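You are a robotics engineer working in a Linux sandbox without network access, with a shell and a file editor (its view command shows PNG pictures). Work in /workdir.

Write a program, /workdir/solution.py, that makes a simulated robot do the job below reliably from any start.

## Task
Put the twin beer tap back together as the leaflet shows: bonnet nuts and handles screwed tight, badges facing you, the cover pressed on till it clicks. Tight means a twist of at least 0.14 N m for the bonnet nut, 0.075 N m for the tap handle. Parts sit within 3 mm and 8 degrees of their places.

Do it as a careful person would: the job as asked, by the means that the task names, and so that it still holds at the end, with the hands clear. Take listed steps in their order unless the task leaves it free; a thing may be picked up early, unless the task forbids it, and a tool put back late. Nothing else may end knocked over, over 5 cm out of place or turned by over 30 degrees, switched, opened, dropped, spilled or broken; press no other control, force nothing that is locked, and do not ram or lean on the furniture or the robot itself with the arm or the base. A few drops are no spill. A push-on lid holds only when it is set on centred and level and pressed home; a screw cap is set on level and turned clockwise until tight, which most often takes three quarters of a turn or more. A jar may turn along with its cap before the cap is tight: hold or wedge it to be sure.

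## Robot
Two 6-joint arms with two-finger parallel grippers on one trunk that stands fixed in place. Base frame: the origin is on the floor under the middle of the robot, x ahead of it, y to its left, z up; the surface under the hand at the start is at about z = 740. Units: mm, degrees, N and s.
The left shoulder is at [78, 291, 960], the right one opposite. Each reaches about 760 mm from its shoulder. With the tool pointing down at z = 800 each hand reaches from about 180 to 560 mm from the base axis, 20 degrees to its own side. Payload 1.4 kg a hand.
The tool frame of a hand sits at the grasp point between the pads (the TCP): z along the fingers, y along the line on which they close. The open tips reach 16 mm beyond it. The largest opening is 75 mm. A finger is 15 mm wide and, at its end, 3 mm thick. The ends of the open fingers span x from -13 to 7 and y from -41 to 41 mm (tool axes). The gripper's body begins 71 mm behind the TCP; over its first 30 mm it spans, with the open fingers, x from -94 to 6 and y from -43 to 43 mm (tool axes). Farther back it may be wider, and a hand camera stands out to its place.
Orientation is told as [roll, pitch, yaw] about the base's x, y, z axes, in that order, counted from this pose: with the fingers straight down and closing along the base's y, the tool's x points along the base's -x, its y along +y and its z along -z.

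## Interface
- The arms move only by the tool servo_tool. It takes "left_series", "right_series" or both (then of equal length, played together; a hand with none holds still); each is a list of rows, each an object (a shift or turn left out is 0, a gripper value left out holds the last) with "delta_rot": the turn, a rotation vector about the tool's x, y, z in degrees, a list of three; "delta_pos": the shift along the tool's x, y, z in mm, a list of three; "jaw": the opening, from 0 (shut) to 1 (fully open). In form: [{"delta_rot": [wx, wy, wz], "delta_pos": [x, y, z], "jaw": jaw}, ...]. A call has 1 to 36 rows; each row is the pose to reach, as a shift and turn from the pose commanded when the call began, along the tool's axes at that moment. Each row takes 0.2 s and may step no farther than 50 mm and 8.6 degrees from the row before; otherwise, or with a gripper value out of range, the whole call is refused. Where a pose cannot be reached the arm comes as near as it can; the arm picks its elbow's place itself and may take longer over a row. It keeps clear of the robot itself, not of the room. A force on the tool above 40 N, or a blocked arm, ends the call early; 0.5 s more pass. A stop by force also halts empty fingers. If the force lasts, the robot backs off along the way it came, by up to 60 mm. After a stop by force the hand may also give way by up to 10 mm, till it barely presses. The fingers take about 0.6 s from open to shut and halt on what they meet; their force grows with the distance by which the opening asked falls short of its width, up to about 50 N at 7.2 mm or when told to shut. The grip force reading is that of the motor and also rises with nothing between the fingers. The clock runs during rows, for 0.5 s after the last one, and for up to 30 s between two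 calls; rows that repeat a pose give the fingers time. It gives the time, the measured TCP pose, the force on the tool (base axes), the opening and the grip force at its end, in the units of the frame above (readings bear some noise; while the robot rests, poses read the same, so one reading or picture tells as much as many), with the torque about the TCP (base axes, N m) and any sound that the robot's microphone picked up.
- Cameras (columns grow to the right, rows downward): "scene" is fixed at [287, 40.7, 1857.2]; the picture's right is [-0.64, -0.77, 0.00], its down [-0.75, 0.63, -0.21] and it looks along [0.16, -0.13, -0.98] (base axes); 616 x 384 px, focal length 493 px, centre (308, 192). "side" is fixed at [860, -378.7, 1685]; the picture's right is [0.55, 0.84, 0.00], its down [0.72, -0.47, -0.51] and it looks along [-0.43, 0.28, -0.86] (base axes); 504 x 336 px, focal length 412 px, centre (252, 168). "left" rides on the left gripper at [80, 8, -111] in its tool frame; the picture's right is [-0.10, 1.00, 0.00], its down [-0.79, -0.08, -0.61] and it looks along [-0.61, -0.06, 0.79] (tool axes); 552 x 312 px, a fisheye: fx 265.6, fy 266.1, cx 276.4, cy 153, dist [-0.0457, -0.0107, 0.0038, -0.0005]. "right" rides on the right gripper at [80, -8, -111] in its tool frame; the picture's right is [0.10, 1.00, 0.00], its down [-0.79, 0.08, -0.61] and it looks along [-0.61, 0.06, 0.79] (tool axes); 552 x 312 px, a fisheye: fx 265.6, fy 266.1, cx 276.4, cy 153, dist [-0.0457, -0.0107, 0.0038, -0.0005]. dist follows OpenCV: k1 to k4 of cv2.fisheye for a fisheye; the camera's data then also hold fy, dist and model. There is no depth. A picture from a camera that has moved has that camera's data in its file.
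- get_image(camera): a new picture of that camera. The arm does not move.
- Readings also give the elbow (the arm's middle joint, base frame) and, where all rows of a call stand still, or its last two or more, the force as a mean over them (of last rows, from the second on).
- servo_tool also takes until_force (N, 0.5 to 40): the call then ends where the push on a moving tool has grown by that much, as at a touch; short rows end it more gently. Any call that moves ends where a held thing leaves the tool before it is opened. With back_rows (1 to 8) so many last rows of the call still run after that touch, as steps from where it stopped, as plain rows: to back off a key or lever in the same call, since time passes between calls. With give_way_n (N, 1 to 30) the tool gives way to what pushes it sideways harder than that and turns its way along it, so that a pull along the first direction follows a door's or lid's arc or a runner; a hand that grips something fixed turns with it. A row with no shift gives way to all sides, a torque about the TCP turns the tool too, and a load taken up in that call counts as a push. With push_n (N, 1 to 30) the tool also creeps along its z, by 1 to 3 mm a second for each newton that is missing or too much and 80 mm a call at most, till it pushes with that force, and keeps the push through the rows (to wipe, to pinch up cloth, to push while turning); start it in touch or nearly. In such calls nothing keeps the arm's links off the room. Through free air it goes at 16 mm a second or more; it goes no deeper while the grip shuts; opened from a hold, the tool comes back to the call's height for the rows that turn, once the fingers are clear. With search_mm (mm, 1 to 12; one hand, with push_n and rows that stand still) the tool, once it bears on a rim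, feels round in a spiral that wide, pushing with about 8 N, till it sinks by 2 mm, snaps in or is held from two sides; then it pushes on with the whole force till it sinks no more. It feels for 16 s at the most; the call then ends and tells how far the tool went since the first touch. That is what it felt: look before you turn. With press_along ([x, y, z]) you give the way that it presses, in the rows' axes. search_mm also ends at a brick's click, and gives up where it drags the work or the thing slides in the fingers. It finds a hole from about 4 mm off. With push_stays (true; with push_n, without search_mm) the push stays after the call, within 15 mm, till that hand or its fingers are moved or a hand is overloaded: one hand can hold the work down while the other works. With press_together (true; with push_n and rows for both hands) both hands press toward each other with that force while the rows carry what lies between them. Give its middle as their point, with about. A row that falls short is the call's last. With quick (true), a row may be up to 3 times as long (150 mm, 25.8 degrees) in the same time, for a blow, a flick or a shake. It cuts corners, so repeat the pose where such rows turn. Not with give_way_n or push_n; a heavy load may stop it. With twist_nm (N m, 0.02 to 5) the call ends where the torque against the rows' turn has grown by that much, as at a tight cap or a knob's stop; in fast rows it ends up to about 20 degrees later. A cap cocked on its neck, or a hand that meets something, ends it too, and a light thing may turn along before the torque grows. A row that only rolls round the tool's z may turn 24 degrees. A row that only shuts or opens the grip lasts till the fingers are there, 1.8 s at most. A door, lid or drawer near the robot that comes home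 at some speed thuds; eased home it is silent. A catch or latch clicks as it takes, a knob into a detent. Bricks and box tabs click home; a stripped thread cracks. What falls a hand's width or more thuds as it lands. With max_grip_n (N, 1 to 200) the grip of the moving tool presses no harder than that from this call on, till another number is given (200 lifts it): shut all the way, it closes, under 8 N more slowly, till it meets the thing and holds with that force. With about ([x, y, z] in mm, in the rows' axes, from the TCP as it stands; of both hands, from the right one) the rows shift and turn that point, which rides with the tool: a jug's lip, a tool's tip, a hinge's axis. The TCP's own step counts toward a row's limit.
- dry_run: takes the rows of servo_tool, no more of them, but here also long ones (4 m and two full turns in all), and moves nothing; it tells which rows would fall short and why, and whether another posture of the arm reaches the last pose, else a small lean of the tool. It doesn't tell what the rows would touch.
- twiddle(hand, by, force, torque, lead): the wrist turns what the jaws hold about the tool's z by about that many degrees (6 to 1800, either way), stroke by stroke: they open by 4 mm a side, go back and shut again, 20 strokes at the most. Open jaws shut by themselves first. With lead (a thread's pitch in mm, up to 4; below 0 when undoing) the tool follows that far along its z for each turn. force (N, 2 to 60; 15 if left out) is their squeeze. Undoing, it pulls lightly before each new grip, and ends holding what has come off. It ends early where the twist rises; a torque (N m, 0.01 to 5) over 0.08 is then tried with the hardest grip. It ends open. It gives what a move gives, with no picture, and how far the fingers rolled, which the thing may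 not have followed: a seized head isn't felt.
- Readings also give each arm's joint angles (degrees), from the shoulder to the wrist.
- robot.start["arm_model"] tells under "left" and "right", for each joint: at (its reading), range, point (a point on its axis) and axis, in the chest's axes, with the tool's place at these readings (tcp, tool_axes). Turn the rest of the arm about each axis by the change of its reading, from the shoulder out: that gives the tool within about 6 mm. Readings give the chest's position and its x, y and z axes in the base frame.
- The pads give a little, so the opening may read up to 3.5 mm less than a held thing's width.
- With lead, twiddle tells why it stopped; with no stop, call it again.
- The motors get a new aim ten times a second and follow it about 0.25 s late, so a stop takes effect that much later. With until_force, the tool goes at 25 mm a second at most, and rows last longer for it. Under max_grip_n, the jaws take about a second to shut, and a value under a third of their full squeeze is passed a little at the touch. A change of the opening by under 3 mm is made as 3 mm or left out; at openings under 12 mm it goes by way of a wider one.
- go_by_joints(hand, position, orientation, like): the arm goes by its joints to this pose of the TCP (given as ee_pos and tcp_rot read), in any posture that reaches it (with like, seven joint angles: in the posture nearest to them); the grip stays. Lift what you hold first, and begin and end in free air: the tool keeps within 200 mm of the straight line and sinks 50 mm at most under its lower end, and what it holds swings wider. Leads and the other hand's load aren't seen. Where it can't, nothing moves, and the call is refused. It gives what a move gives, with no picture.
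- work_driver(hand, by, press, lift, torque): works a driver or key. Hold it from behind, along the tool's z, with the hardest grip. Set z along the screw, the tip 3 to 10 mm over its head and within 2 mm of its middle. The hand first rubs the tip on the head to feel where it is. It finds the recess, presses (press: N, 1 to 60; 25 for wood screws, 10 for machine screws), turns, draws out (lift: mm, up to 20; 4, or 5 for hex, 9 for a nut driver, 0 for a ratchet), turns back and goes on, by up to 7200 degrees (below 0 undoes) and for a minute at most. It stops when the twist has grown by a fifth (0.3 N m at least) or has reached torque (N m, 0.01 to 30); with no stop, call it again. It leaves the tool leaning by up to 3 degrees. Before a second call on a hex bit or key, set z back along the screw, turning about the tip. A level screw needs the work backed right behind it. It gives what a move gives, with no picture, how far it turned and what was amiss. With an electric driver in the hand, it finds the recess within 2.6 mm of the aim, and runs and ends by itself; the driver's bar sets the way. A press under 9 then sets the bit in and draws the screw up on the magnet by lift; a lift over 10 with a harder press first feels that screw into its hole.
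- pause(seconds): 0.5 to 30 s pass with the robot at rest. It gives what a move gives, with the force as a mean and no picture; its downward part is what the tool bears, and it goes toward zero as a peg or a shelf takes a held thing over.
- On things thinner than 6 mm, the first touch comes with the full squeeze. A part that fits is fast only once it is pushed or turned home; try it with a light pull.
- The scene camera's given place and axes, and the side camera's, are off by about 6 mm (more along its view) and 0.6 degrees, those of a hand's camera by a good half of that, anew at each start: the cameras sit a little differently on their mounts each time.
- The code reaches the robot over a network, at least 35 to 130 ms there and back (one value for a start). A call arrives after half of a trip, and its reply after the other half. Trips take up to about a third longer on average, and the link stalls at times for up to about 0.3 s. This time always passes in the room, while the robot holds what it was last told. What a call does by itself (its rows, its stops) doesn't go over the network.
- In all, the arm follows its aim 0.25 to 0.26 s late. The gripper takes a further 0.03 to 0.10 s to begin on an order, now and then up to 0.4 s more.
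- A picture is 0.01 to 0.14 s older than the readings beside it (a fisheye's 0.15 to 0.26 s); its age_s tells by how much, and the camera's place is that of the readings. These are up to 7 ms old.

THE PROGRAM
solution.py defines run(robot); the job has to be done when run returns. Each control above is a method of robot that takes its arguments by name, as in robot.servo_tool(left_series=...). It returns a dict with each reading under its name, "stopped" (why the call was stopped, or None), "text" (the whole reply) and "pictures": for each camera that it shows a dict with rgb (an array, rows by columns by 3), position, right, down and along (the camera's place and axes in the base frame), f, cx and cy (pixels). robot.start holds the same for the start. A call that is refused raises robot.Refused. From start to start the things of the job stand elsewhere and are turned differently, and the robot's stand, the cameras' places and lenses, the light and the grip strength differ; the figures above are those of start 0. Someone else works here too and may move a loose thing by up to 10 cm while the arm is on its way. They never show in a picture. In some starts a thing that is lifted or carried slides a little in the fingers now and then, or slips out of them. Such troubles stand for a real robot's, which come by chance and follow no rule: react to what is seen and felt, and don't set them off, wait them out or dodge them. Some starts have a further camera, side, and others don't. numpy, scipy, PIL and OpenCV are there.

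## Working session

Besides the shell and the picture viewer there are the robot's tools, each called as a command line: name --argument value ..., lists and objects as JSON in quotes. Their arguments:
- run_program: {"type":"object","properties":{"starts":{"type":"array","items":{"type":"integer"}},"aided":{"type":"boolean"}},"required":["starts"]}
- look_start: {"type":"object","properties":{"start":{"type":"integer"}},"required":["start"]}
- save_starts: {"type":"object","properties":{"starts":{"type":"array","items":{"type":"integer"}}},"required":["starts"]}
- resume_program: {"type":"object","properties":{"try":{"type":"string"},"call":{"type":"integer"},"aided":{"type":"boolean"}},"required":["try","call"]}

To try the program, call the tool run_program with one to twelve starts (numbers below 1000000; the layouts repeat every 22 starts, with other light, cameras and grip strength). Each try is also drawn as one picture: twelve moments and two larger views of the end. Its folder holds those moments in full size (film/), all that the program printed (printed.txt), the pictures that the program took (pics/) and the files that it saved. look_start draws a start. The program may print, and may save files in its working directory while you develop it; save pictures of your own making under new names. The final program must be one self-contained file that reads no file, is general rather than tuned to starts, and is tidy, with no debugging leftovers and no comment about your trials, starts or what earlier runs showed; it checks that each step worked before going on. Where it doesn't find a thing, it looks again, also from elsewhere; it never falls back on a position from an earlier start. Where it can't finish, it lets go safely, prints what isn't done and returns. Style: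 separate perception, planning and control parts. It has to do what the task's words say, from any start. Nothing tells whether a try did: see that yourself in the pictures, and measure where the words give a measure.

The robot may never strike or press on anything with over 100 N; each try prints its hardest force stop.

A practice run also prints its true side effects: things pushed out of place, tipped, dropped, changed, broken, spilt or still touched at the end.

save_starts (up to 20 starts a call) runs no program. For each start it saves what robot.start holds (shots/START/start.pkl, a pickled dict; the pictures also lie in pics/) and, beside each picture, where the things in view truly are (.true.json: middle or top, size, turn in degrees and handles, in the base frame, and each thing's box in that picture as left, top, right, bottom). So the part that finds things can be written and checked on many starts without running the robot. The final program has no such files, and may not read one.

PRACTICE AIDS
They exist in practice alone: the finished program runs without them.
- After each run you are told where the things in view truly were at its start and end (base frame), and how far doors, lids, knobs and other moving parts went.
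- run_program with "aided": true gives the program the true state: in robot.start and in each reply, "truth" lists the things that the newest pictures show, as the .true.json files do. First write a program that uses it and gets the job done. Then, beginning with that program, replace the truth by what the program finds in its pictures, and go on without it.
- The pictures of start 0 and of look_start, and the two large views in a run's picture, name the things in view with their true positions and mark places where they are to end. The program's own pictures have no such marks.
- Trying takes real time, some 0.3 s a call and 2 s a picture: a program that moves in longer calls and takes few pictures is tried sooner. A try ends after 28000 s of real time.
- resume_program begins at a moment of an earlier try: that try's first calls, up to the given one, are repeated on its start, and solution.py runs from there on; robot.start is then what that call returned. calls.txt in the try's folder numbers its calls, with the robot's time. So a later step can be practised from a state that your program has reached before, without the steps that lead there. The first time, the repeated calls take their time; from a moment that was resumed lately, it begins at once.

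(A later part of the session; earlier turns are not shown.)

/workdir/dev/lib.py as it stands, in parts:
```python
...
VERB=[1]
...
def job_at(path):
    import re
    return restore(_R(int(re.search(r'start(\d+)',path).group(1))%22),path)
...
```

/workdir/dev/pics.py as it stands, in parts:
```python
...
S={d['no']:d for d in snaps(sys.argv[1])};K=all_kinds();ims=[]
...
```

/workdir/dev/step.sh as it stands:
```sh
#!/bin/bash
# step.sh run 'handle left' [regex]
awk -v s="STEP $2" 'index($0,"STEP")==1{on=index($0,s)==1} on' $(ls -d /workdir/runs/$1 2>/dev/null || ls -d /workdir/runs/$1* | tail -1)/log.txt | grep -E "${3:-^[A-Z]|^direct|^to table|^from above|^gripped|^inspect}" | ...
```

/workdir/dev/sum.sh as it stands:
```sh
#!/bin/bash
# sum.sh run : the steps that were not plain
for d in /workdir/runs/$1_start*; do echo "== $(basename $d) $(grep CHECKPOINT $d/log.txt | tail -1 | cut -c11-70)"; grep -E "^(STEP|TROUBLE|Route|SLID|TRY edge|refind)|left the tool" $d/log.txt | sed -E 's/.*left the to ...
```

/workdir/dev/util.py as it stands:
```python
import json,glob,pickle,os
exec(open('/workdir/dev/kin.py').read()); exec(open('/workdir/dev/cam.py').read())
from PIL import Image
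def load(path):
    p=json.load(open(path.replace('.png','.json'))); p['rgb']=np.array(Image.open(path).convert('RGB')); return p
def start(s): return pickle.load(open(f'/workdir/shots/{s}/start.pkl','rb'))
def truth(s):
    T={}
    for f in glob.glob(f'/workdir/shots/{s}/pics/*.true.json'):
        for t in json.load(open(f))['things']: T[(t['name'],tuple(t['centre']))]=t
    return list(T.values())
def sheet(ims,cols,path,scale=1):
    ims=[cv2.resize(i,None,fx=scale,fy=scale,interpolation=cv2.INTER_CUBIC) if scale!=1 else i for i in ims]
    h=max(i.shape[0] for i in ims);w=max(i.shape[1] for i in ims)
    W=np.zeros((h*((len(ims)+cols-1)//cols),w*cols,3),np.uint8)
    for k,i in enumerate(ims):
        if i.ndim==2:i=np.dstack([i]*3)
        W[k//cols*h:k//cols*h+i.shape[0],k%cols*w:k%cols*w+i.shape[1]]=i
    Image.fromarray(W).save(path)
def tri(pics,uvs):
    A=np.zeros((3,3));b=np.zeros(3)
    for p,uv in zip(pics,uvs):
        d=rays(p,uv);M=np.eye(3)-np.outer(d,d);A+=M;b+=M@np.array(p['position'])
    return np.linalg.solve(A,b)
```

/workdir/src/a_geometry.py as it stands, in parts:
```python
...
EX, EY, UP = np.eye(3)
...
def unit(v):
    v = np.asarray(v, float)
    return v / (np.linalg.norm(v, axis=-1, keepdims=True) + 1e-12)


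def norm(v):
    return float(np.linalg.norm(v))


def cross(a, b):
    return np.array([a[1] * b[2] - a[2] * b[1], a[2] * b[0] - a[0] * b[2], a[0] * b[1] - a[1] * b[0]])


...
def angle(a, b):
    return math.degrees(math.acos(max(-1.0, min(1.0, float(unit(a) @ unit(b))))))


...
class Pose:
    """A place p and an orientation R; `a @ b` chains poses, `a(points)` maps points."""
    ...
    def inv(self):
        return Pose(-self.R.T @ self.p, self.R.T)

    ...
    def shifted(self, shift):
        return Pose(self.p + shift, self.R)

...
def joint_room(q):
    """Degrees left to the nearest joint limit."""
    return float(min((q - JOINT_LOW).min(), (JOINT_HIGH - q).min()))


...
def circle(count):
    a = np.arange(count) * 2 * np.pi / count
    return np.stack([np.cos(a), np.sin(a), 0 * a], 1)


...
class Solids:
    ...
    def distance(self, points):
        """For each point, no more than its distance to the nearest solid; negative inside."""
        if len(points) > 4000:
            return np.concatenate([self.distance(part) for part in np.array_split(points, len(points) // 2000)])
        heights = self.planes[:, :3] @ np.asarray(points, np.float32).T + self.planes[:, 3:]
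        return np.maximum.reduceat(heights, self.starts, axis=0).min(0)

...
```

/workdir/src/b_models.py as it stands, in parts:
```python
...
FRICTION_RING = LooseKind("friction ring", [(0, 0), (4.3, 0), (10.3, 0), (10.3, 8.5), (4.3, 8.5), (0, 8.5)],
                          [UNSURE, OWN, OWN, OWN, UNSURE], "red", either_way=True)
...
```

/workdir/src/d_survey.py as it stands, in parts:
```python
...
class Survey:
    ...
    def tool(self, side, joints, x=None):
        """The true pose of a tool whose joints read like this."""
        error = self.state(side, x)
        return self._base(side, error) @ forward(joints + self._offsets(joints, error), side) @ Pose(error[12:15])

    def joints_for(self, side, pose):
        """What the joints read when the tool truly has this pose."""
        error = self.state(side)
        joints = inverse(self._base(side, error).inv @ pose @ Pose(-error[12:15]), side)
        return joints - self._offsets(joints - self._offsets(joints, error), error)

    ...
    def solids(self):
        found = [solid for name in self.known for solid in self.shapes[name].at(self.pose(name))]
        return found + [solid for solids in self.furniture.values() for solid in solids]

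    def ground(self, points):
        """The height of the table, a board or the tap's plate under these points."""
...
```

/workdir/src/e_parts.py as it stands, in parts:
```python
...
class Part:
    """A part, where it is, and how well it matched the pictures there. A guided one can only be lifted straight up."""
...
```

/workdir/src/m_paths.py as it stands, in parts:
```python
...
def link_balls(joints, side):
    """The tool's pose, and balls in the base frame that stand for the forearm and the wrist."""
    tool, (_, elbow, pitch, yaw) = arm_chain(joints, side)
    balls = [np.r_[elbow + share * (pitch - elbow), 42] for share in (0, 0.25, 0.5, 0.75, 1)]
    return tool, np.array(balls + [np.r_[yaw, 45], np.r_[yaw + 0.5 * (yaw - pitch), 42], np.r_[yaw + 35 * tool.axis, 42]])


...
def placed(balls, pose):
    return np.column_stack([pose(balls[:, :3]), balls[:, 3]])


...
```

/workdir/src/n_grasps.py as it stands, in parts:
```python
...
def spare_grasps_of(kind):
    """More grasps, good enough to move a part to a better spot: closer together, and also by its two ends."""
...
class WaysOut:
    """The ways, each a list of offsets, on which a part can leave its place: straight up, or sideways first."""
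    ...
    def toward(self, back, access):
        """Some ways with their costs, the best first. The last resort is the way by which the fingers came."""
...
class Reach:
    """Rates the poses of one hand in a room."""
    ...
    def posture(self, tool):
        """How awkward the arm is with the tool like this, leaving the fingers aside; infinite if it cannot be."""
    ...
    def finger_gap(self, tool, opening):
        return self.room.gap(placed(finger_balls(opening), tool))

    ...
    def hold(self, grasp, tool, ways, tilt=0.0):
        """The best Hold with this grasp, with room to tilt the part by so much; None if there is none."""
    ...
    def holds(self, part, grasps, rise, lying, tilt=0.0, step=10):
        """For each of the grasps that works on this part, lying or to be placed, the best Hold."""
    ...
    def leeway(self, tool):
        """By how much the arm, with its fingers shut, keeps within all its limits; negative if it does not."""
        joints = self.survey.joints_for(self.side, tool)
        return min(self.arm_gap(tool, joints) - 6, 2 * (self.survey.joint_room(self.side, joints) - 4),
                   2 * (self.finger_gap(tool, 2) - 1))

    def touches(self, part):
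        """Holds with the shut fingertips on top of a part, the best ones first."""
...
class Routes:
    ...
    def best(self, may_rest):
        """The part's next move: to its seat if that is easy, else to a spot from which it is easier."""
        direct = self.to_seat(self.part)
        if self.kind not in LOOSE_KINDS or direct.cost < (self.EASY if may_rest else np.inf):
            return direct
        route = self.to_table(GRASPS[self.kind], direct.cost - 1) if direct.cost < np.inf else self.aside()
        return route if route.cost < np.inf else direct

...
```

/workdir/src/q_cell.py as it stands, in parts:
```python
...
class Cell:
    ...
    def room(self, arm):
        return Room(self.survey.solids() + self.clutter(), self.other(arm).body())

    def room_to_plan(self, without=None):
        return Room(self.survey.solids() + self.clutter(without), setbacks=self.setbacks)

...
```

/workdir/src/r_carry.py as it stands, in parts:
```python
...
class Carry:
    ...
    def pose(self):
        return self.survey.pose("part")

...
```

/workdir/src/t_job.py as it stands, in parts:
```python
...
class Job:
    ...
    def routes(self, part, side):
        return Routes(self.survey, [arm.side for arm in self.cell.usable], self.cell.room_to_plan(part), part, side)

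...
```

run_program --starts '[54,55,56,57,59,60,62,63]'

```text
start 54: the program ran to its end; ended at 2061 s after 1013 calls; force stops 1, the hardest at 46 N; side effects: none; picture: runs/075_start54/film.png
truly, at the start (base frame, mm): seat ring middle [511.0, 61.0, 749.0], turned 62.0 degrees; ball lever middle [626.0, 319.0, 788.0], turned -76.0 degrees; friction ring middle [413.0, 117.0, 744.0], turned 10.0 degrees; beer badge middle [644.0, 246.0, 783.0], turned -76.0 degrees; seat ring middle [459.0, 12.0, 746.0], turned -42.0 degrees; ball lever middle [440.0, -207.0, 788.0], turned -101.0 degrees; friction ring middle [680.0, -336.0, 744.0], turned -27.0 degrees; water badge middle [454.0, -134.0, 783.0], turned -101.0 degrees; bonnet nut middle [320.0, 362.0, 757.0], turned 176.0 degrees; tap handle middle [565.0, 324.0, 761.0], turned 149.0 degrees; bonnet nut middle [518.0, -439.0, 757.0], turned 35.0 degrees; tap handle middle [423.0, -35.0, 751.0], turned -108.0 degrees; manifold cover middle [282.0, 79.0, 747.0], turned -115.0 degrees; parts board middle [401.0, -200.0, 759.0], turned -101.0 degrees; parts board middle [587.0, 309.0, 759.0], turned -76.0 degrees
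truly, at the end (base frame, mm): ball lever middle [506.0, 110.0, 855.0], turned -91.0 degrees; friction ring middle [506.0, 110.0, 858.0], turned -10.0 degrees; beer badge middle [582.0, 110.0, 861.0], turned -89.0 degrees; seat ring middle [507.0, 110.0, 839.0], turned -31.0 degrees; ball lever middle [506.0, -30.0, 855.0], turned -91.0 degrees; friction ring middle [507.0, -31.0, 858.0], turned -17.0 degrees; water badge middle [582.0, -30.0, 861.0], turned -92.0 degrees; bonnet nut middle [507.0, 110.0, 849.0], turned 106.0 degrees; tap handle middle [506.0, 110.0, 922.0], turned -179.0 degrees; bonnet nut middle [507.0, -30.0, 849.0], turned 85.0 degrees; tap handle middle [506.0, -30.0, 922.0], turned 72.0 degrees; manifold cover middle [582.0, 40.0, 843.0], turned -56.0 degrees; parts board middle [401.0, -200.0, 759.0], turned -101.0 degrees; parts board middle [587.0, 309.0, 759.0], turned -76.0 degrees

start 55: the program ran to its end; ended at 1317 s after 719 calls; force stops 0; side effects: none; picture: runs/075_start55/film.png
truly, at the start (base frame, mm): seat ring middle [284.0, 123.0, 746.0], turned 57.0 degrees; ball lever middle [520.0, 223.0, 788.0], turned -113.0 degrees; friction ring middle [481.0, -63.0, 750.0], turned -75.0 degrees; beer badge middle [490.0, 155.0, 783.0], turned -113.0 degrees; seat ring middle [432.0, -215.0, 756.0], turned 17.0 degrees; ball lever middle [498.0, -331.0, 788.0], turned -92.0 degrees; friction ring middle [350.0, -133.0, 744.0], turned -11.0 degrees; water badge middle [501.0, -256.0, 783.0], turned -92.0 degrees; bonnet nut middle [578.0, 62.0, 761.0], turned -40.0 degrees; tap handle middle [450.0, 287.0, 760.0], turned 164.0 degrees; bonnet nut middle [224.0, -95.0, 757.0], turned 89.0 degrees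; tap handle middle [314.0, -381.0, 751.0], turned -178.0 degrees; manifold cover middle [367.0, -37.0, 747.0], turned 62.0 degrees; parts board middle [483.0, 239.0, 759.0], turned -113.0 degrees; parts board middle [458.0, -329.0, 759.0], turned -92.0 degrees
truly, at the end (base frame, mm): seat ring middle [457.0, 10.0, 839.0], turned 87.0 degrees; ball lever middle [456.0, 10.0, 855.0], turned -91.0 degrees; friction ring middle [456.0, 10.0, 858.0], turned -38.0 degrees; beer badge middle [532.0, 9.0, 861.0], turned -89.0 degrees; seat ring middle [457.0, -130.0, 839.0], turned 60.0 degrees; ball lever middle [457.0, -130.0, 855.0], turned -92.0 degrees; friction ring middle [457.0, -130.0, 858.0], turned -37.0 degrees; water badge middle [532.0, -130.0, 861.0], turned -90.0 degrees; bonnet nut middle [457.0, 10.0, 849.0], turned -80.0 degrees; tap handle middle [456.0, 10.0, 922.0], turned 151.0 degrees; bonnet nut middle [457.0, -130.0, 849.0], turned 120.0 degrees; tap handle middle [457.0, -130.0, 922.0], turned -151.0 degrees; manifold cover middle [532.0, -60.0, 843.0], turned 52.0 degrees; parts board middle [458.0, -329.0, 759.0], turned -92.0 degrees; parts board middle [483.0, 239.0, 759.0], turned -113.0 degrees

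start 56: the program ran to its end; ended at 1439 s after 790 calls; force stops 0; side effects: none; picture: runs/075_start56/film.png
truly, at the start (base frame, mm): seat ring middle [691.0, 63.0, 746.0], turned -140.0 degrees; ball lever middle [495.0, 139.0, 788.0], turned -81.0 degrees; friction ring middle [413.0, -58.0, 744.0], turned -104.0 degrees; beer badge middle [506.0, 65.0, 783.0], turned -81.0 degrees; seat ring middle [428.0, -544.0, 749.0], turned -180.0 degrees; ball lever middle [526.0, -403.0, 788.0], turned -86.0 degrees; friction ring middle [398.0, -257.0, 744.0], turned 126.0 degrees; water badge middle [522.0, -329.0, 783.0], turned -86.0 degrees; bonnet nut middle [607.0, 162.0, 757.0], turned -152.0 degrees; tap handle middle [408.0, 315.0, 751.0], turned -92.0 degrees; bonnet nut middle [650.0, -355.0, 757.0], turned -103.0 degrees; tap handle middle [621.0, -471.0, 751.0], turned -168.0 degrees; manifold cover middle [292.0, -425.0, 747.0], turned 84.0 degrees; parts board middle [487.0, -406.0, 759.0], turned -86.0 degrees; parts board middle [455.0, 133.0, 759.0], turned -81.0 degrees
truly, at the end (base frame, mm): ball lever middle [506.0, -91.0, 855.0], turned -91.0 degrees; friction ring middle [506.0, -90.0, 858.0], turned -141.0 degrees; beer badge middle [582.0, -90.0, 861.0], turned -90.0 degrees; seat ring middle [507.0, -230.0, 839.0], turned 118.0 degrees; ball lever middle [506.0, -230.0, 855.0], turned -91.0 degrees; friction ring middle [507.0, -230.0, 858.0], turned 114.0 degrees; water badge middle [582.0, -231.0, 861.0], turned -90.0 degrees; bonnet nut middle [507.0, -90.0, 849.0], turned -166.0 degrees; tap handle middle [506.0, -91.0, 922.0], turned -173.0 degrees; bonnet nut middle [507.0, -230.0, 849.0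], turned -113.0 degrees; tap handle middle [506.0, -230.0, 922.0], turned -174.0 degrees; manifold cover middle [582.0, -160.0, 843.0], turned 174.0 degrees; parts board middle [455.0, 133.0, 759.0], turned -81.0 degrees; parts board middle [486.0, -406.0, 759.0], turned -86.0 degrees

start 57: the program ran to its end; ended at 1426 s after 786 calls; force stops 1, the hardest at 40 N; side effects: none; picture: runs/075_start57/film.png
truly, at the start (base frame, mm): seat ring middle [482.0, -32.0, 746.0], turned 126.0 degrees; ball lever middle [544.0, 125.0, 788.0], turned -113.0 degrees; friction ring middle [351.0, -187.0, 744.0], turned 137.0 degrees; beer badge middle [514.0, 56.0, 783.0], turned -113.0 degrees; seat ring middle [437.0, -134.0, 746.0], turned 143.0 degrees; ball lever middle [537.0, -425.0, 788.0], turned -90.0 degrees; friction ring middle [437.0, -354.0, 754.0], turned 66.0 degrees; water badge middle [537.0, -350.0, 783.0], turned -90.0 degrees; bonnet nut middle [362.0, 87.0, 756.0], turned 65.0 degrees; tap handle middle [575.0, 69.0, 758.0], turned -69.0 degrees; bonnet nut middle [610.0, -527.0, 757.0], turned 54.0 degrees; tap handle middle [309.0, -219.0, 751.0], turned 69.0 degrees; manifold cover middle [333.0, -315.0, 747.0], turned 33.0 degrees; parts board middle [497.0, -425.0, 759.0], turned -90.0 degrees; parts board middle [507.0, 140.0, 759.0], turned -113.0 degrees
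truly, at the end (base frame, mm): seat ring middle [507.0, -90.0, 839.0], turned 114.0 degrees; ball lever middle [506.0, -90.0, 855.0], turned -91.0 degrees; friction ring middle [506.0, -90.0, 858.0], turned 98.0 degrees; beer badge middle [582.0, -91.0, 861.0], turned -91.0 degrees; seat ring middle [507.0, -230.0, 839.0], turned 144.0 degrees; ball lever middle [507.0, -230.0, 855.0], turned -91.0 degrees; friction ring middle [507.0, -230.0, 858.0], turned 79.0 degrees; water badge middle [582.0, -231.0, 861.0], turned -91.0 degrees; bonnet nut middle [507.0, -90.0, 849.0], turned 15.0 degrees; tap handle middle [506.0, -90.0, 922.0], turned -174.0 degrees; bonnet nut middle [507.0, -230.0, 849.0], turned 74.0 degrees; tap handle middle [507.0, -230.0, 922.0], turned -113.0 degrees; manifold cover middle [582.0, -160.0, 843.0], turned 2.0 degrees; parts board middle [497.0, -425.0, 759.0], turned -90.0 degrees; parts board middle [507.0, 140.0, 759.0], turned -113.0 degrees

start 59: the program ran to its end; ended at 1583 s after 874 calls; force stops 0; side effects: none; picture: runs/075_start59/film.png
truly, at the start (base frame, mm): seat ring middle [434.0, 162.0, 746.0], turned 79.0 degrees; ball lever middle [537.0, 305.0, 788.0], turned -90.0 degrees; friction ring middle [499.0, 41.0, 744.0], turned 21.0 degrees; beer badge middle [537.0, 230.0, 783.0], turned -90.0 degrees; seat ring middle [330.0, -381.0, 746.0], turned 20.0 degrees; ball lever middle [620.0, -244.0, 788.0], turned -72.0 degrees; friction ring middle [555.0, -161.0, 754.0], turned 125.0 degrees; water badge middle [596.0, -173.0, 783.0], turned -72.0 degrees; bonnet nut middle [333.0, 343.0, 757.0], turned -1.0 degrees; tap handle middle [543.0, 175.0, 750.0], turned 84.0 degrees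; bonnet nut middle [314.0, -101.0, 757.0], turned -14.0 degrees; tap handle middle [575.0, -212.0, 761.0], turned 6.0 degrees; manifold cover middle [412.0, 54.0, 747.0], turned -57.0 degrees; parts board middle [497.0, 305.0, 759.0], turned -90.0 degrees; parts board middle [582.0, -257.0, 759.0], turned -72.0 degrees
truly, at the end (base frame, mm): ball lever middle [507.0, 110.0, 855.0], turned -91.0 degrees; friction ring middle [507.0, 110.0, 858.0], turned -3.0 degrees; beer badge middle [582.0, 110.0, 861.0], turned -89.0 degrees; seat ring middle [507.0, -30.0, 839.0], turned 104.0 degrees; ball lever middle [507.0, -30.0, 855.0], turned -91.0 degrees; friction ring middle [507.0, -31.0, 858.0], turned 129.0 degrees; water badge middle [582.0, -30.0, 861.0], turned -91.0 degrees; bonnet nut middle [507.0, 110.0, 849.0], turned -62.0 degrees; tap handle middle [507.0, -30.0, 922.0], turned 125.0 degrees; bonnet nut middle [507.0, -30.0, 849.0], turned -45.0 degrees; tap handle middle [507.0, 110.0, 922.0], turned 166.0 degrees; manifold cover middle [582.0, 40.0, 843.0], turned -57.0 degrees; parts board middle [496.0, 315.0, 759.0], turned -91.0 degrees; parts board middle [582.0, -257.0, 759.0], turned -72.0 degrees

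start 60: the program ran to its end; ended at 1447 s after 804 calls; force stops 0; side effects: none; picture: runs/075_start60/film.png
truly, at the start (base frame, mm): seat ring middle [485.0, 421.0, 746.0], turned -161.0 degrees; ball lever middle [481.0, 229.0, 788.0], turned -80.0 degrees; friction ring middle [330.0, -59.0, 744.0], turned -147.0 degrees; beer badge middle [494.0, 155.0, 783.0], turned -80.0 degrees; seat ring middle [700.0, -410.0, 746.0], turned 56.0 degrees; ball lever middle [593.0, -298.0, 788.0], turned -76.0 degrees; friction ring middle [314.0, -376.0, 744.0], turned 59.0 degrees; water badge middle [574.0, -226.0, 783.0], turned -76.0 degrees; bonnet nut middle [435.0, 59.0, 757.0], turned -164.0 degrees; tap handle middle [421.0, 290.0, 761.0], turned -103.0 degrees; bonnet nut middle [411.0, -266.0, 757.0], turned 52.0 degrees; tap handle middle [646.0, -394.0, 760.0], turned 176.0 degrees; manifold cover middle [276.0, 12.0, 747.0], turned 40.0 degrees; parts board middle [441.0, 222.0, 759.0], turned -80.0 degrees
truly, at the end (base frame, mm): ball lever middle [456.0, 9.0, 855.0], turned -91.0 degrees; friction ring middle [457.0, 9.0, 858.0], turned -150.0 degrees; beer badge middle [533.0, 9.0, 861.0], turned -89.0 degrees; seat ring middle [457.0, -130.0, 839.0], turned 89.0 degrees; ball lever middle [457.0, -130.0, 855.0], turned -92.0 degrees; friction ring middle [456.0, -130.0, 858.0], turned 134.0 degrees; water badge middle [533.0, -130.0, 861.0], turned -90.0 degrees; bonnet nut middle [457.0, 10.0, 849.0], turned -164.0 degrees; tap handle middle [456.0, 9.0, 922.0], turned 120.0 degrees; bonnet nut middle [457.0, -130.0, 849.0], turned 93.0 degrees; tap handle middle [457.0, -130.0, 922.0], turned -140.0 degrees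; manifold cover middle [532.0, -60.0, 843.0], turned -10.0 degrees; parts board middle [441.0, 222.0, 759.0], turned -80.0 degrees; parts board middle [554.0, -308.0, 759.0], turned -76.0 degrees

start 62: the program ran to its end; ended at 1528 s after 825 calls; force stops 0; side effects: none; picture: runs/075_start62/film.png
truly, at the start (base frame, mm): seat ring middle [364.0, 112.0, 746.0], turned -4.0 degrees; ball lever middle [540.0, 143.0, 788.0], turned -82.0 degrees; friction ring middle [490.0, 10.0, 750.0], turned -169.0 degrees; beer badge middle [551.0, 69.0, 783.0], turned -82.0 degrees; seat ring middle [443.0, -195.0, 746.0], turned 146.0 degrees; ball lever middle [471.0, -399.0, 788.0], turned -61.0 degrees; friction ring middle [570.0, -217.0, 750.0], turned 154.0 degrees; water badge middle [435.0, -333.0, 783.0], turned -61.0 degrees; bonnet nut middle [429.0, -128.0, 757.0], turned -6.0 degrees; tap handle middle [393.0, 341.0, 751.0], turned 108.0 degrees; bonnet nut middle [393.0, -371.0, 767.0], turned 133.0 degrees; tap handle middle [479.0, -282.0, 750.0], turned 68.0 degrees; manifold cover middle [292.0, -123.0, 747.0], turned -56.0 degrees; parts board middle [500.0, 138.0, 759.0], turned -82.0 degrees; parts board middle [436.0, -418.0, 759.0], turned -61.0 degrees
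truly, at the end (base frame, mm): seat ring middle [458.0, -90.0, 839.0], turned -31.0 degrees; ball lever middle [458.0, -90.0, 855.0], turned -88.0 degrees; friction ring middle [458.0, -90.0, 858.0], turned -165.0 degrees; beer badge middle [551.0, 69.0, 783.0], turned -82.0 degrees; seat ring middle [457.0, -230.0, 839.0], turned 149.0 degrees; ball lever middle [458.0, -230.0, 855.0], turned -88.0 degrees; friction ring middle [570.0, -217.0, 750.0], turned 154.0 degrees; water badge middle [435.0, -333.0, 783.0], turned -61.0 degrees; bonnet nut middle [429.0, -128.0, 757.0], turned -6.0 degrees; tap handle middle [393.0, 341.0, 751.0], turned 108.0 degrees; bonnet nut middle [393.0, -371.0, 767.0], turned 133.0 degrees; tap handle middle [479.0, -282.0, 750.0], turned 68.0 degrees; manifold cover middle [532.0, -160.0, 843.0], turned -97.0 degrees; parts board middle [436.0, -418.0, 759.0], turned -61.0 degrees; parts board middle [500.0, 138.0, 759.0], turned -82.0 degrees
Stopped: the friction ring could not be brought to its place.
Not done: right friction ring, left bonnet nut, right bonnet nut, left handle, right handle, left badge, right badge.

start 63: the program ran to its end; ended at 1434 s after 815 calls; force stops 0; side effects: none; picture: runs/075_start63/film.png
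truly, at the start (base frame, mm): seat ring middle [393.0, 218.0, 749.0], turned 95.0 degrees; ball lever middle [527.0, 144.0, 788.0], turned -90.0 degrees; friction ring middle [597.0, 49.0, 744.0], turned -56.0 degrees; beer badge middle [528.0, 69.0, 783.0], turned -90.0 degrees; seat ring middle [542.0, -483.0, 756.0], turned -48.0 degrees; ball lever middle [560.0, -399.0, 788.0], turned -89.0 degrees; friction ring middle [401.0, -229.0, 744.0], turned 143.0 degrees; water badge middle [558.0, -324.0, 783.0], turned -89.0 degrees; bonnet nut middle [448.0, 116.0, 767.0], turned 32.0 degrees; tap handle middle [340.0, 67.0, 751.0], turned -116.0 degrees; bonnet nut middle [667.0, -289.0, 757.0], turned 84.0 degrees; tap handle middle [475.0, -418.0, 761.0], turned 132.0 degrees; manifold cover middle [312.0, -312.0, 747.0], turned -112.0 degrees; parts board middle [487.0, 144.0, 759.0], turned -90.0 degrees; parts board middle [520.0, -400.0, 759.0], turned -89.0 degrees
truly, at the end (base frame, mm): ball lever middle [506.0, -41.0, 855.0], turned -91.0 degrees; friction ring middle [506.0, -40.0, 858.0], turned -66.0 degrees; beer badge middle [582.0, -40.0, 861.0], turned -90.0 degrees; seat ring middle [507.0, -180.0, 839.0], turned -6.0 degrees; ball lever middle [506.0, -180.0, 855.0], turned -91.0 degrees; friction ring middle [507.0, -180.0, 858.0], turned 136.0 degrees; water badge middle [582.0, -181.0, 861.0], turned -89.0 degrees; bonnet nut middle [507.0, -40.0, 849.0], turned -3.0 degrees; tap handle middle [506.0, -41.0, 922.0], turned 162.0 degrees; bonnet nut middle [507.0, -180.0, 849.0], turned 115.0 degrees; tap handle middle [506.0, -180.0, 922.0], turned 179.0 degrees; manifold cover middle [582.0, -110.0, 843.0], turned -143.0 degrees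; parts board middle [487.0, 144.0, 759.0], turned -90.0 degrees; parts board middle [520.0, -400.0, 759.0], turned -89.0 degrees
```

```bash
cd /workdir && dev/sum.sh 075 1200; grep -n -i -B3 -A3 "force on\|stopped" runs/075_start54/log.txt | grep -i "force" | cut -c1-330 | head;  grep -i "force" runs/075_start57/log.txt | cut -c1-330 | head -3
```

```text
== 075_start54  0 call 1012 real 1578 cpu 387 rss 441
seat ring left: seat drag 1.9 right 44 44 [-72 21 9] 90 | seat fit 0.99 left 31 30 [-123 -27 6] 1 | e | e | 
seat ring right: seat drag 1.9 left 50 50 [-73 19 9] 91 | hand rest 2.18 left 44 40 [-159 -75 10] 87 | DROP | !the handle slipped out of the fingers | seat rest 11.65 left 20 0 [-113 -57 9] 91 | !there is no free way for the left hand | seat rest 11.88 left 25 0 [-114 -57 9] 91 | !there is no free way for the left hand | seat drag 2.17 left 50 50 [-113 -57 9] 91 | !the left hand met something | seat rest 14.01 left 25 0 [-113 -57 9] 91 | !there is no free way for the left hand | seat rest 17.57 left 20 0 [-113 -57 9] 91 | !the fingers missed the seat ring | seat rest 22.42 left 25 0 [-114 -58 9] 90 | !there is no free way for the left hand | seat drag 2.3 left 44 44 [-113 -57 9] 90 | seat rest 7.97 left 49 50 [-97 -50 9] 91 | seat fit 2.27 left 22 70 [-251 2 9] 92 | e | 
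badge left: badg fit 1.6 left 36 36 [61 206 44] 0 | e | e | e | refind [0.65 0.61] | 
== 075_start55  0 call 718 real 951 cpu 162 rss 442
bonnet nut right: bonn rest 2.67 right 30 30 [-308 -34 17] 0 | bonn fit 0.74 right 10 10 [-190 2 17] 1 | refind [0.67 0.64] | 
== 075_start56  0 call 789 real 1036 cpu 188 rss 442
seat ring right: seat rest 3.91 right 0 0 [-154 -384 9] 90 | seat fit 2.06 left 30 60 [-292 162 9] 90 | !the seat ring is no longer where it was | seat fit 3.07 right 30 60 [-342 81 9] 90 | e | 
handle right: hand rest 1.84 right 25 20 [39 -311 10] 87 | hand fit 0.71 right 16 70 [-290 163 10] 86 | e | 
== 075_start57  0 call 785 real 1044 cpu 178 rss 442
== 075_start59  0 call 873 real 1189 cpu 236 rss 440
handle left: hand drag 2.48 left 43 43 [-40 136 10] 87 | hand drag 2.51 left 48 48 [-74 141 10] 89 | hand rest 1.64 right 20 20 [-37 -255 20] 87 | hand fit 0.7 left 7 80 [-280 -57 10] 87 | e | e | 
handle right: hand drag 2.47 left 45 45 [-103 146 10] 88 | hand rest 2.52 left 30 31 [-124 149 10] 87 | hand fit 0.68 right 7 80 [-257 -14 10] 87 | e | 
== 075_start60  0 call 803 real 1048 cpu 180 rss 440
seat ring right: seat rest 3.97 right 41 40 [172 -352 6] 1 | seat fit 0.56 right 11 10 [-115 -327 6] 1 | e | 
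friction ring right: fric fit 0.83 right 10 10 [-218 -317 4] 1 | e | e | e | e | 
== 075_start62  7 call 261 real 390 cpu 88 rss 442
friction ring left: fric rest 3.86 left 23 20 [-42 169 10] 89 | fric fit 2.09 left 14 80 [-223 189 10] 90 | e | 
friction ring right: fric inf [38 -57 10] 0 | !no hand can take the friction ring from where it lies | fric inf [38 -56 10] 0 | !no hand can take the friction ring from where it lies | fric inf [38 -56 10] 0 | !no hand can take the friction ring from where it lies | fric inf [38 -57 10] 0 | !no hand can take the friction ring from where it lies | fric inf [38 -56 10] 0 | !no hand can take the friction ring from where it lies | fric inf [38 -56 10] 0 | !no hand can take the friction ring from where it lies | fric inf [38 -57 10] 0 | !no hand can take the friction ring from where it lies | fric inf [38 -56 10] 0 | !no hand can take the friction ring from where it lies | fric inf [39 -57 10] 0 | !no hand can take the friction ring from where it lies | fric drag 5.78 right 28 28 [41 -63 17] 3 | fric inf [38 -56 10] 0 | !no hand can take the friction ring from where it lies | fric inf [38 -56 10] 0 | !no hand can take the friction ring from where it lies | fric inf [38 -56 10] 0 | !no hand can take the friction ring from where it lies | fric inf [38 -56 10] 0 | !no hand can take the friction ring from where it lies | fric inf [38 -56 10] 0 | !no hand can take the friction ring from wher
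== 075_start63  0 call 814 real 1027 cpu 175 rss 442
badge left: badg fit 1.78 left 41 41 [-55 179 44] 0 | e | refind [0.75 0.72] | !the badge sits askew | badg fit 2.09 right 39 36 [-3 69 120] 5 | e | e | refind [0.75 0.7] | 
badge right: badg fit 1.2 right 28 28 [-24 -214 44] 0 | e | e | e | refind [0.73 0.7] | 
421:  send l 4 to [463.9, -9.6, 804.6] err [-0.3, 2.6, 14.5] [-1.2, 0.9, -0.0] F [-4.3, 4.2, 2.9] T [-0.01, 0.03, -0.02] w 0.0 0.0  stops so far: 1, the hardest at 46 N / stopped in row 4 (left hand): the force on the tool passed its limit at 46 N (the readings are from after the stop); the commanded pose is now the measured one
  send r 15 to [495.2, -95.6, 861.8] err [3.3, 1.0, -20.1] [3.9, -7.1, 0.1] F [-3.2, -1.2, -0.6] T [0.05, -0.05, -0.01] w 32.5 51.5  stops so far: 1, the hardest at 40 N / stopped in row 6 (right hand): the force on the tool passed its limit at 40 N (the readings are from after the stop); the commanded pose is now the measured o
```

```bash
cd /workdir && dev/step.sh 075_start62 'friction ring right' '^(T |TRY|TROUBLE|Route|gripped|inspect|STEP)' 150 | sed -n '1,4p;26,42p'; cat dev/t25.py; grep -h "Route fric" runs/0[56]*_start{18,40}/log.txt | cut -c1-100
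```

```text
STEP friction ring right
inspect friction ring [570.95,-219.24,749.84] 0.11 0.82
Route fric inf [38.0,-57.0,10.0] 0
TROUBLE friction ring right no hand can take the friction ring from where it lies
Route fric inf [38.0,-56.0,10.0] 0
TROUBLE friction ring right no hand can take the friction ring from where it lies
inspect friction ring [571.7,-219.43,749.83] 0.19 0.8
Route fric inf [39.0,-57.0,10.0] 0
TROUBLE friction ring right no hand can take the friction ring from where it lies
inspect friction ring [573.83,-225.42,757.17] 3.17 0.64
Route fric drag 5.78 ('right',28,28) [41.0,-63.0,17.0] 3
T 56 - fit 0.00 off [5.5,75.5,1.5] tilt 3 F [3,-1,1]
T 57 - fit 0.00 off [5.6,75.5,1.5] tilt 3 F [-11,-1,1]
inspect friction ring [586.22,-277.66,750.3] 90.0 0.01
inspect friction ring [570.84,-219.31,749.81] 0.25 0.8
Route fric inf [38.0,-56.0,10.0] 0
TROUBLE friction ring right no hand can take the friction ring from where it lies
inspect friction ring [569.27,-217.85,749.88] 0.21 0.52
inspect friction ring [570.7,-219.23,749.86] 0.13 0.8
Route fric inf [38.0,-56.0,10.0] 0
TROUBLE friction ring right no hand can take the friction ring from where it lies
from t16 import *
def say(r):
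    return '%s%.1f%s%d/%d'%(r.purpose[0].upper()*(r.purpose!='fit'),r.cost,r.pick.side[0],angle(r.pick.tool.axis,-UP),angle(r.place.tool.axis,-UP)) if r.pick else 'NO'
for s in map(int,sys.argv[1:]):
    np.random.seed(s);S,parts=scene(s);[setattr(p,"guided",p.kind in (LEVER,BADGE)) for p in parts];t0=time.time();out=[];tap=S.pose('tap')
    for k in ORDER:
        for side in SIDES[:1 if k is COVER else 2]:
            mine=[p for p in parts if p.kind is k]
            if not mine:continue
            p=max(mine,key=lambda p:tap.inv(p.middle)[1]*sign_of(side));parts.remove(p)
            room=Room(S.solids()+[x for q in parts for x in q.solids()]);o=[];t1=time.time()
            for n in range(4):
                r=Routes(S,SIDES,room,p,side).best(n==0);o.append(say(r))
                if r.purpose=='fit':break
                p=Part(k,r.place.tool@r.place.grasp.pose.inv);o[-1]+='%s t%d'%(tap.inv(p.middle)[:2].astype(int).tolist(),p.tilt)
            if len(o)>1 or r.cost>3:out.append('%s(%.0fs) %s |'%(k.name[:2],time.time()-t1,' > '.join(o)))
            S.shapes['tap']=Shape(*S.shapes['tap'].pieces,Fixed(k.shape,seat_of(k,side)))
    print(s,'%.0fs'%(time.time()-t0),' '.join(out),flush=True)
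Route fric rest 4.23 ('left', 21, 20) [-42.0, 170.0, 10.0] 91
Route fric fit 2.32 ('right', 20, 70) [-217.0, 188.0, 10.0] 90
Route fric rest 3.86 ('left', 22, 20) [-43.0, 170.0, 10.0] 90
Route fric fit 0.75 ('right', 20, 20) [-204.0, 174.0, 4.0] 0
Route fric rest 3.88 ('left', 23, 20) [-42.0, 170.0, 10.0] 91
Route fric fit 2.2 ('left', 12, 80) [-213.0, 190.0, 10.0] 92
Route fric inf [38.0, -57.0, 10.0] 19
Route fric inf [38.0, -57.0, 10.0] 0
Route fric inf [39.0, -57.0, 10.0] 0
Route fric inf [38.0, -57.0, 10.0] 0
Route fric inf [39.0, -57.0, 10.0] 0
Route fric inf [38.0, -57.0, 10.0] 0
Route fric drag 12.29 ('right', 21, 21) [38.0, -57.0, 10.0] 0
Route fric drag 6.32 ('right', 46, 46) [36.0, -85.0, 10.0] 0
Route fric rest 4.02 ('right', 34, 30) [66.0, -100.0, 11.0] 60
Route fric rest 3.85 ('left', 23, 20) [-42.0, 170.0, 10.0] 89
Route fric fit 0.77 ('right', 20, 20) [-226.0, 207.0, 4.0] 1
Route fric drag 16.56 ('right', 32, 32) [38.0, -57.0, 10.0] 0
Route fric drag 3.49 ('right', 34, 34) [46.0, -97.0, 7.0] 20
Route fric fit 2.31 ('right', 13, 50) [44.0, -110.0, 11.0] 38
Route fric rest 3.01 ('right', 14, 35) [46.0, -109.0, 7.0] 23
Route fric fit 0.7 ('right', 10, 10) [-248.0, 160.0, 4.0] 0
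```

```bash
cd /workdir && cat > /tmp/d1.py <<'E'
from lib import *
VERB[0]=0
J=job_at('075_start62/cp_7.pkl');C=J.cell;S=C.survey;tap=S.pose('tap')
print([(p.kind.name,tap.inv(p.middle).round().tolist(),round(p.match,2)) for p in C.parts if p.match>.55])
part=Part(FRICTION_RING,tap@Pose((38,-57,5.7)))
C.parts=[p for p in C.parts if not (p.kind is FRICTION_RING)]
R=J.routes(part,'right');t=time.time()
T=[r.touches(part) for r in R.reaches];print([len(x) for x in T],[[round(h.cost,1) for h in x[:5]] for x in T],time.time()-t)
surface=part.surface+1.5*UP
print('own',R.room.solids.distance(surface).min())
shares=np.linspace(.2,1,8)
for count,length in ((12,40),(24,75),(12,110)):
  for shift in circle(count)*length:
    b=[min(R.room.solids.distance(surface+s*shift+a).min() for s in shares) for a in np.outer([0,-4,4],cross(UP,unit(shift)))]
    if b[0]<0: continue
    floor=S.ground(np.array([part.middle,part.middle+shift]));end=Part(part.kind,part.pose.shifted(shift+(floor[1]-floor[0])*UP))
    n=[0,0,0]
    for reach,picks in zip(R.reaches,T):
        for pick in picks[:80]:
            place=reach.hold(pick.grasp,end.pose@pick.grasp.pose,WaysOut(end,R.room,45,True));n[0]+=1
            if place:
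                n[1]+=1;line=[pick.tool.toward(place.tool,s) for s in shares[::2]]
                n[2]+=all(reach.posture(t)<np.inf and reach.finger_gap(t,2)>.8 for t in line)
    print((tap.R.T@shift).round(),np.round(b,1),n)
E
dev/py /tmp/d1.py; rm -f v/a.png; ls runs/075_start62/pics | wc -l; cat dev/pics.py
```

```text
[('handle', [-52.0, -122.0, 10.0], np.float64(0.82)), ('handle', [-136.0, 504.0, 10.0], np.float64(0.87)), ('bonnet nut', [-103.0, 32.0, 18.0], np.float64(0.81)), ('bonnet nut', [-137.0, -210.0, 28.0], np.float64(0.92)), ('seat ring', [-15.0, -135.0, 11.0], np.float64(0.68)), ('bonnet nut', [56.0, -613.0, 24.0], np.float64(0.73)), ('bonnet nut', [-155.0, 499.0, 17.0], np.float64(0.6)), ('friction ring', [39.0, -55.0, 16.0], np.float64(0.75)), ('seat ring', [-100.0, 508.0, 11.0], np.float64(0.62)), ('bonnet nut', [-246.0, -614.0, 18.0], np.float64(0.62)), ('bonnet nut', [-207.0, -615.0, 18.0], np.float64(0.6)), ('bonnet nut', [-161.0, -614.0, 18.0], np.float64(0.56)), ('seat ring', [33.0, -79.0, 14.0], np.float64(0.56)), ('badge', [18.0, 229.0, 44.0], 1.0), ('badge', [-97.0, -173.0, 44.0], 1.0)]
[0, 2] [[], [np.float64(9.8), np.float64(11.5)]] 2.6785049438476562
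own 1.6000366
[40.  0.  0.] [1.6 1.6 1.6] [2, 0, 0]
[35. 20.  0.] [1.6 1.6 1.6] [2, 0, 0]
[20. 35.  0.] [1.6 1.6 1.6] [2, 0, 0]
[-0. 40.  0.] [1.6 1.6 1.6] [2, 0, 0]
[-40.  -0.   0.] [ 1.6 -0.8 -0.7] [2, 0, 0]
[ 35. -20.   0.] [ 1.6 -1.6  1.6] [2, 0, 0]
[53. 53.  0.] [1.6 2.7 1.6] [2, 0, 0]
[37. 65.  0.] [1.6 1.6 1.6] [2, 0, 0]
[19. 72.  0.] [1.6 1.6 1.6] [2, 0, 0]
[-0. 75.  0.] [1.6 1.6 1.6] [2, 0, 0]
[-75.  -0.   0.] [ 1.6 -0.8  0. ] [2, 0, 0]
[-72. -20.   0.] [ 0.1  1.6 -2. ] [2, 0, 0]
[55. 95.  0.] [1.6 3.  1.6] [2, 0, 0]
[ -0. 110.   0.] [1.6 1.6 1.6] [2, 0, 0]
[-110.   -0.    0.] [ 1.6 -0.8  1.6] [2, 0, 0]
680
from lib import *
# pics.py run snapnumbers : the whole pictures of snaps, with the believed part marked
S={d['no']:d for d in snaps(sys.argv[1])};K=all_kinds();ims=[]
for n in map(int,sys.argv[2].split(',')):
    d=S[n];p=unpack(d['pic']);P=p.camera@Pose(*d['seen']);e=P(K[d['kind']].shape.edges(P,p.camera.p)[0])
    ims.append(label(zoom(p,p.pixels(e),k=1,gamma=.75)[::-1,::-1].copy(),n))
sheet(ims,min(2,len(ims)),'/workdir/v/a.png')
```

```bash
cd /workdir && cat > /tmp/d2.py <<'E'
from lib import *
VERB[0]=0
def say(r,tap):
    return '%s %.1f %s lean %d/%d to %s'%(r.purpose,r.cost,r.pick.side,angle(r.pick.tool.axis,-UP),angle(r.place.tool.axis,-UP),tap.inv((r.place.tool@r.place.grasp.pose.inv).p).round()) if r.pick else 'NO'
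for run,y in (('075_start62',-57),('073_start45',57)):
  for cp in (13,7):
    J=job_at('%s/cp_%d.pkl'%(run,cp));C=J.cell;S=C.survey;tap=S.pose('tap')
    part=Part(FRICTION_RING,tap@Pose((38,y,5.7)))
    C.parts=[p for p in C.parts if not (p.kind is FRICTION_RING) and norm(p.middle-part.middle)>40]
    R=J.routes(part,'right');t=time.time()
    T=[r.touches(part) for r in R.reaches]
    print(run,cp,'touches',[len(x) for x in T],[[(round(h.cost,1),round(angle(h.tool.axis,-UP)),(tap.R.T@h.tool.axis).round(1).tolist()) for h in x[:2]] for x in T])
    print('  holds',[len(r.holds(part,spare_grasps_of(part.kind),45,True,step=5)) for r in R.reaches],say(R.best(True),tap),time.time()-t)
E
dev/py /tmp/d2.py 2>&1 | sed 's/np.float64//g'; sed -n 1,75p src/m_paths.py; grep -n "LIMITS\|RANGE" src/a_geometry.py | head
```

```text
075_start62 13 touches [0, 16] [[], [((5.3), 15, [0.2, 0.2, -1.0]), ((5.4), 12, [0.2, 0.1, -1.0])]]
  holds [0, 0] NO 7.62381911277771
075_start62 7 touches [0, 2] [[], [((9.8), 38, [0.1, 0.6, -0.8]), ((11.5), 34, [0.2, 0.5, -0.8])]]
  holds [0, 0] NO 7.36396598815918
073_start45 13 touches [32, 0] [[((4.7), 50, [0.1, -0.8, -0.6]), ((4.7), 50, [0.1, -0.8, -0.6])], []]
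  holds [0, 0] drag 30.6 left lean 60/60 to [58. 22.  0.] 7.963117599487305
073_start45 7 touches [31, 0] [[((4.8), 57, [0.1, -0.8, -0.6]), ((5.0), 60, [0.1, -0.9, -0.5])], []]
  holds [0, 0] drag 30.2 left lean 54/54 to [58. 92.  0.] 7.544330358505249


# ----------------------------------------------------------------------------
# Planning: clearance and paths
# ----------------------------------------------------------------------------

PARKED = {side: inverse(Pose((240, 290 * sign_of(side), 1010), TOOL_DOWN), side) for side in SIDES}
JOINT_LEVERS = np.array([8.0, 8.0, 6.0, 5.0, 4.0, 2.5])


@lru_cache(maxsize=64)
def finger_balls(width):
    """Balls (x, y, z, radius) in the tool frame that stand for the two fingers."""
    balls = []
    for z in (15.3, 11, 6, 0, -7, -15, -25, -36, -47):
        slope, back, thick = (np.interp(-z, -FINGER_LEVELS[:, 0], FINGER_LEVELS[:, k]) for k in (1, 2, 3))
        radius = min(thick / 2, 17.0 - z)
        for x in np.linspace(slope + radius, back - radius, 3 if z > 5 else 4):
            balls += [(x, s * (width / 2 + thick / 2), z, radius) for s in (1, -1)]
    balls += [(x, s * (width / 2 + y), -60, 11) for x in np.linspace(-87, 0, 6) for y in (6, 20) for s in (1, -1)]
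    return np.array(balls)


def palm_balls(side):
    palm = [(x, y, -86, 16) for x in (-80, -56, -32, -8) for y in (-31, 0, 31)]
    back = [(x, y, -120, 24) for x in (-75, -44, -13) for y in (-36, 0, 36)]
    camera = [(x, 8 * sign_of(side), z, r) for x, z, r in ((25, -122, 12), (45, -122, 12), (65, -122, 14), (86, -119, 22))]
    return np.array(palm + back + camera, float)


def link_balls(joints, side):
    """The tool's pose, and balls in the base frame that stand for the forearm and the wrist."""
    tool, (_, elbow, pitch, yaw) = arm_chain(joints, side)
    balls = [np.r_[elbow + share * (pitch - elbow), 42] for share in (0, 0.25, 0.5, 0.75, 1)]
    return tool, np.array(balls + [np.r_[yaw, 45], np.r_[yaw + 0.5 * (yaw - pitch), 42], np.r_[yaw + 35 * tool.axis, 42]])


def upper_arm_balls(joints, side):
    root, elbow = arm_chain(joints, side)[1][:2]
    return np.array([np.r_[root + share * (elbow - root), 40] for share in (0.3, 0.55, 0.8)])


def placed(balls, pose):
    return np.column_stack([pose(balls[:, :3]), balls[:, 3]])


def arms_gap(balls, others):
    """The room between balls of one arm and of the other, less that which the robot itself keeps between them."""
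    return (np.linalg.norm(balls[:, None, :3] - others[:, :3], axis=2) - others[:, 3] - balls[:, 3:]).min() - 45


@lru_cache
def parked_balls(side):
    tool, links = link_balls(PARKED[side], side)
    return np.concatenate([links, placed(np.concatenate([palm_balls(side), finger_balls(75)[::5]]), tool)])


class Room:
    """Everything that one hand has to keep clear of, and what has been tried in this step and is better not tried again.

    Such a setback is (hand, pose of its tool), or (None, pose to which a part was to be dragged).
    """

    def __init__(self, solids, balls=np.zeros((0, 4)), setbacks=()):
        self.solids, self.balls, self.setbacks = Solids(list(solids) + stand(16)), balls, setbacks

    def gap(self, balls):
        """The least distance between these balls and anything in the room."""
        gap = (np.minimum(self.solids.distance(balls[:, :3]), balls[:, 2] - TABLE) - balls[:, 3]).min()
        return min(gap, arms_gap(balls, self.balls)) if len(self.balls) else gap


def joint_way(a, b):
    return norm((a - b) * JOINT_LEVERS)
```

```bash
cd /workdir && cat > /tmp/d3.py <<'E'
from lib import *
VERB[0]=0
J=job_at('075_start62/cp_7.pkl');C=J.cell;S=C.survey;tap=S.pose('tap')
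C.parts=[p for p in C.parts if not (p.kind is FRICTION_RING) and norm(p.middle-tap((38,-57,10)))>40]
room=C.room_to_plan();r=Reach(S,'right',room)
for x in (38,46,54,62,75):
    o=[]
    for y in (-20,-40,-57,-70,-85,-100,-120):
        z=5.7 if x<41 and y>-110 else 0
        part=Part(FRICTION_RING,tap@Pose((x,y,z)))
        h=r.holds(part,spare_grasps_of(part.kind),45,True,step=5)
        if h: o.append('G%.1f'%min(v.cost for v in h.values()))
        else:
            T=r.touches(part);o.append('t%d/%.1f'%(len(T),max([r.leeway(t.tool) for t in T],default=0)))
    print(x,o,flush=True)
part=Part(FRICTION_RING,tap@Pose((38,-57,5.7)))
for t in r.touches(part):
    j=S.joints_for('right',t.tool);b=np.concatenate([placed(r.palm,t.tool),link_balls(j,'right')[1]]);g=room.solids.distance(b[:,:3])-b[:,3]
    print(j.round(),S.joint_room('right',j),r.finger_gap(t.tool,2),np.argsort(g)[:3],np.sort(g)[:3],tap.inv(b[np.argmin(g),:3]),tap.R.T@t.tool.R)
E
dev/py /tmp/d3.py 2>&1 | sed 's/np.float64//g'; grep -n "def joint_room" -B22 -A8 src/a_geometry.py | head -90
```

```text
38 ['t3/1.9', 't1/0.4', 't2/1.0', 't21/8.0', 't102/12.0', 'G2.0', 'G1.0']
46 ['t7/3.6', 't21/5.0', 't43/6.9', 't71/8.7', 't111/10.1', 'G5.4', 'G1.0']
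54 ['t35/4.5', 't51/6.0', 't79/8.8', 't88/10.9', 't129/13.3', 'G2.8', 'G0.7']
62 ['t29/6.4', 'G3.2', 'G5.5', 'G4.0', 'G2.9', 'G1.2', 'G0.7']
75 ['t42/5.9', 'G3.5', 'G2.9', 'G2.8', 'G1.4', 'G0.8', 'G0.7']
[-1. 82. 26. 66. 55. -4.] 5.9915162013758945 2.27423095703125 [11 10  0] [ 6.45 13.76 15.77] [ 31.35 -86.71 116.81] [[-0.97 -0.2   0.15]
 [-0.08  0.8   0.6 ]
 [-0.24  0.57 -0.79]]
[-0. 77. 34. 61. 60.  2.] 14.32577996305178 1.50042724609375 [11 10 19] [ 7.16 10.71 17.48] [ 32.06 -78.82 119.11] [[-0.98 -0.11  0.17]
 [-0.01  0.85  0.53]
 [-0.2   0.52 -0.83]]
153-    w = pose.p - HAND * pose.R[:, 2] - CRANK * pose.R[:, 0] - shoulder(side)
154-    yaw = heading(w)
155-    M = rz(-yaw) @ pose.R
156-    pitch = math.atan2(M[0, 2], M[2, 2]) % (2 * math.pi)
157-    c, n = math.cos(pitch), math.sin(pitch)
158-    roll = math.atan2(n * M[2, 1] - c * M[0, 1], c * M[0, 0] - n * M[2, 0])
159-    out, up = math.hypot(w[0], w[1]) - 20.0 - WRIST * n, w[2] - WRIST * c
160-    cos_elbow = (out * out + up * up - UPPER_ARM ** 2 - FOREARM ** 2) / (2 * UPPER_ARM * FOREARM)
161-    elbow = math.acos(max(cos_elbow, -1.0)) if cos_elbow < 1 else 1 - cos_elbow
162-    lift = math.atan2(out, up) - math.atan2(FOREARM * math.sin(elbow), UPPER_ARM + FOREARM * math.cos(elbow))
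163-    sideways = math.asin(max(-1.0, min(1.0, M[1, 2])))
164-    q = np.degrees([0.0, lift, elbow, pitch - lift - elbow, s * sideways, -s * roll])
165-    return q + [-s * yaw, 0, FOREARM_BEND, -FOREARM_BEND, 90, 0]
166-
167-
168-def jacobian(q, side, point):
169-    """How a point that rides with the tool moves (mm) and how the tool turns (degrees) for each joint's degree."""
170-    pose = forward(q, side)
171-    nudged = [forward(q + 0.01 * axis, side) for axis in np.eye(6)]
172-    return np.array([np.r_[n(point) - pose(point), turn_of(n.R @ pose.R.T)] for n in nudged]).T / 0.01
173-
174-
175:def joint_room(q):
176-    """Degrees left to the nearest joint limit."""
177-    return float(min((q - JOINT_LOW).min(), (JOINT_HIGH - q).min()))
178-
179-
180-def hull_planes(points):
181-    planes = ConvexHull(points).equations
182-    return planes[np.unique(planes.round(4), axis=0, return_index=True)[1]]
183-
```

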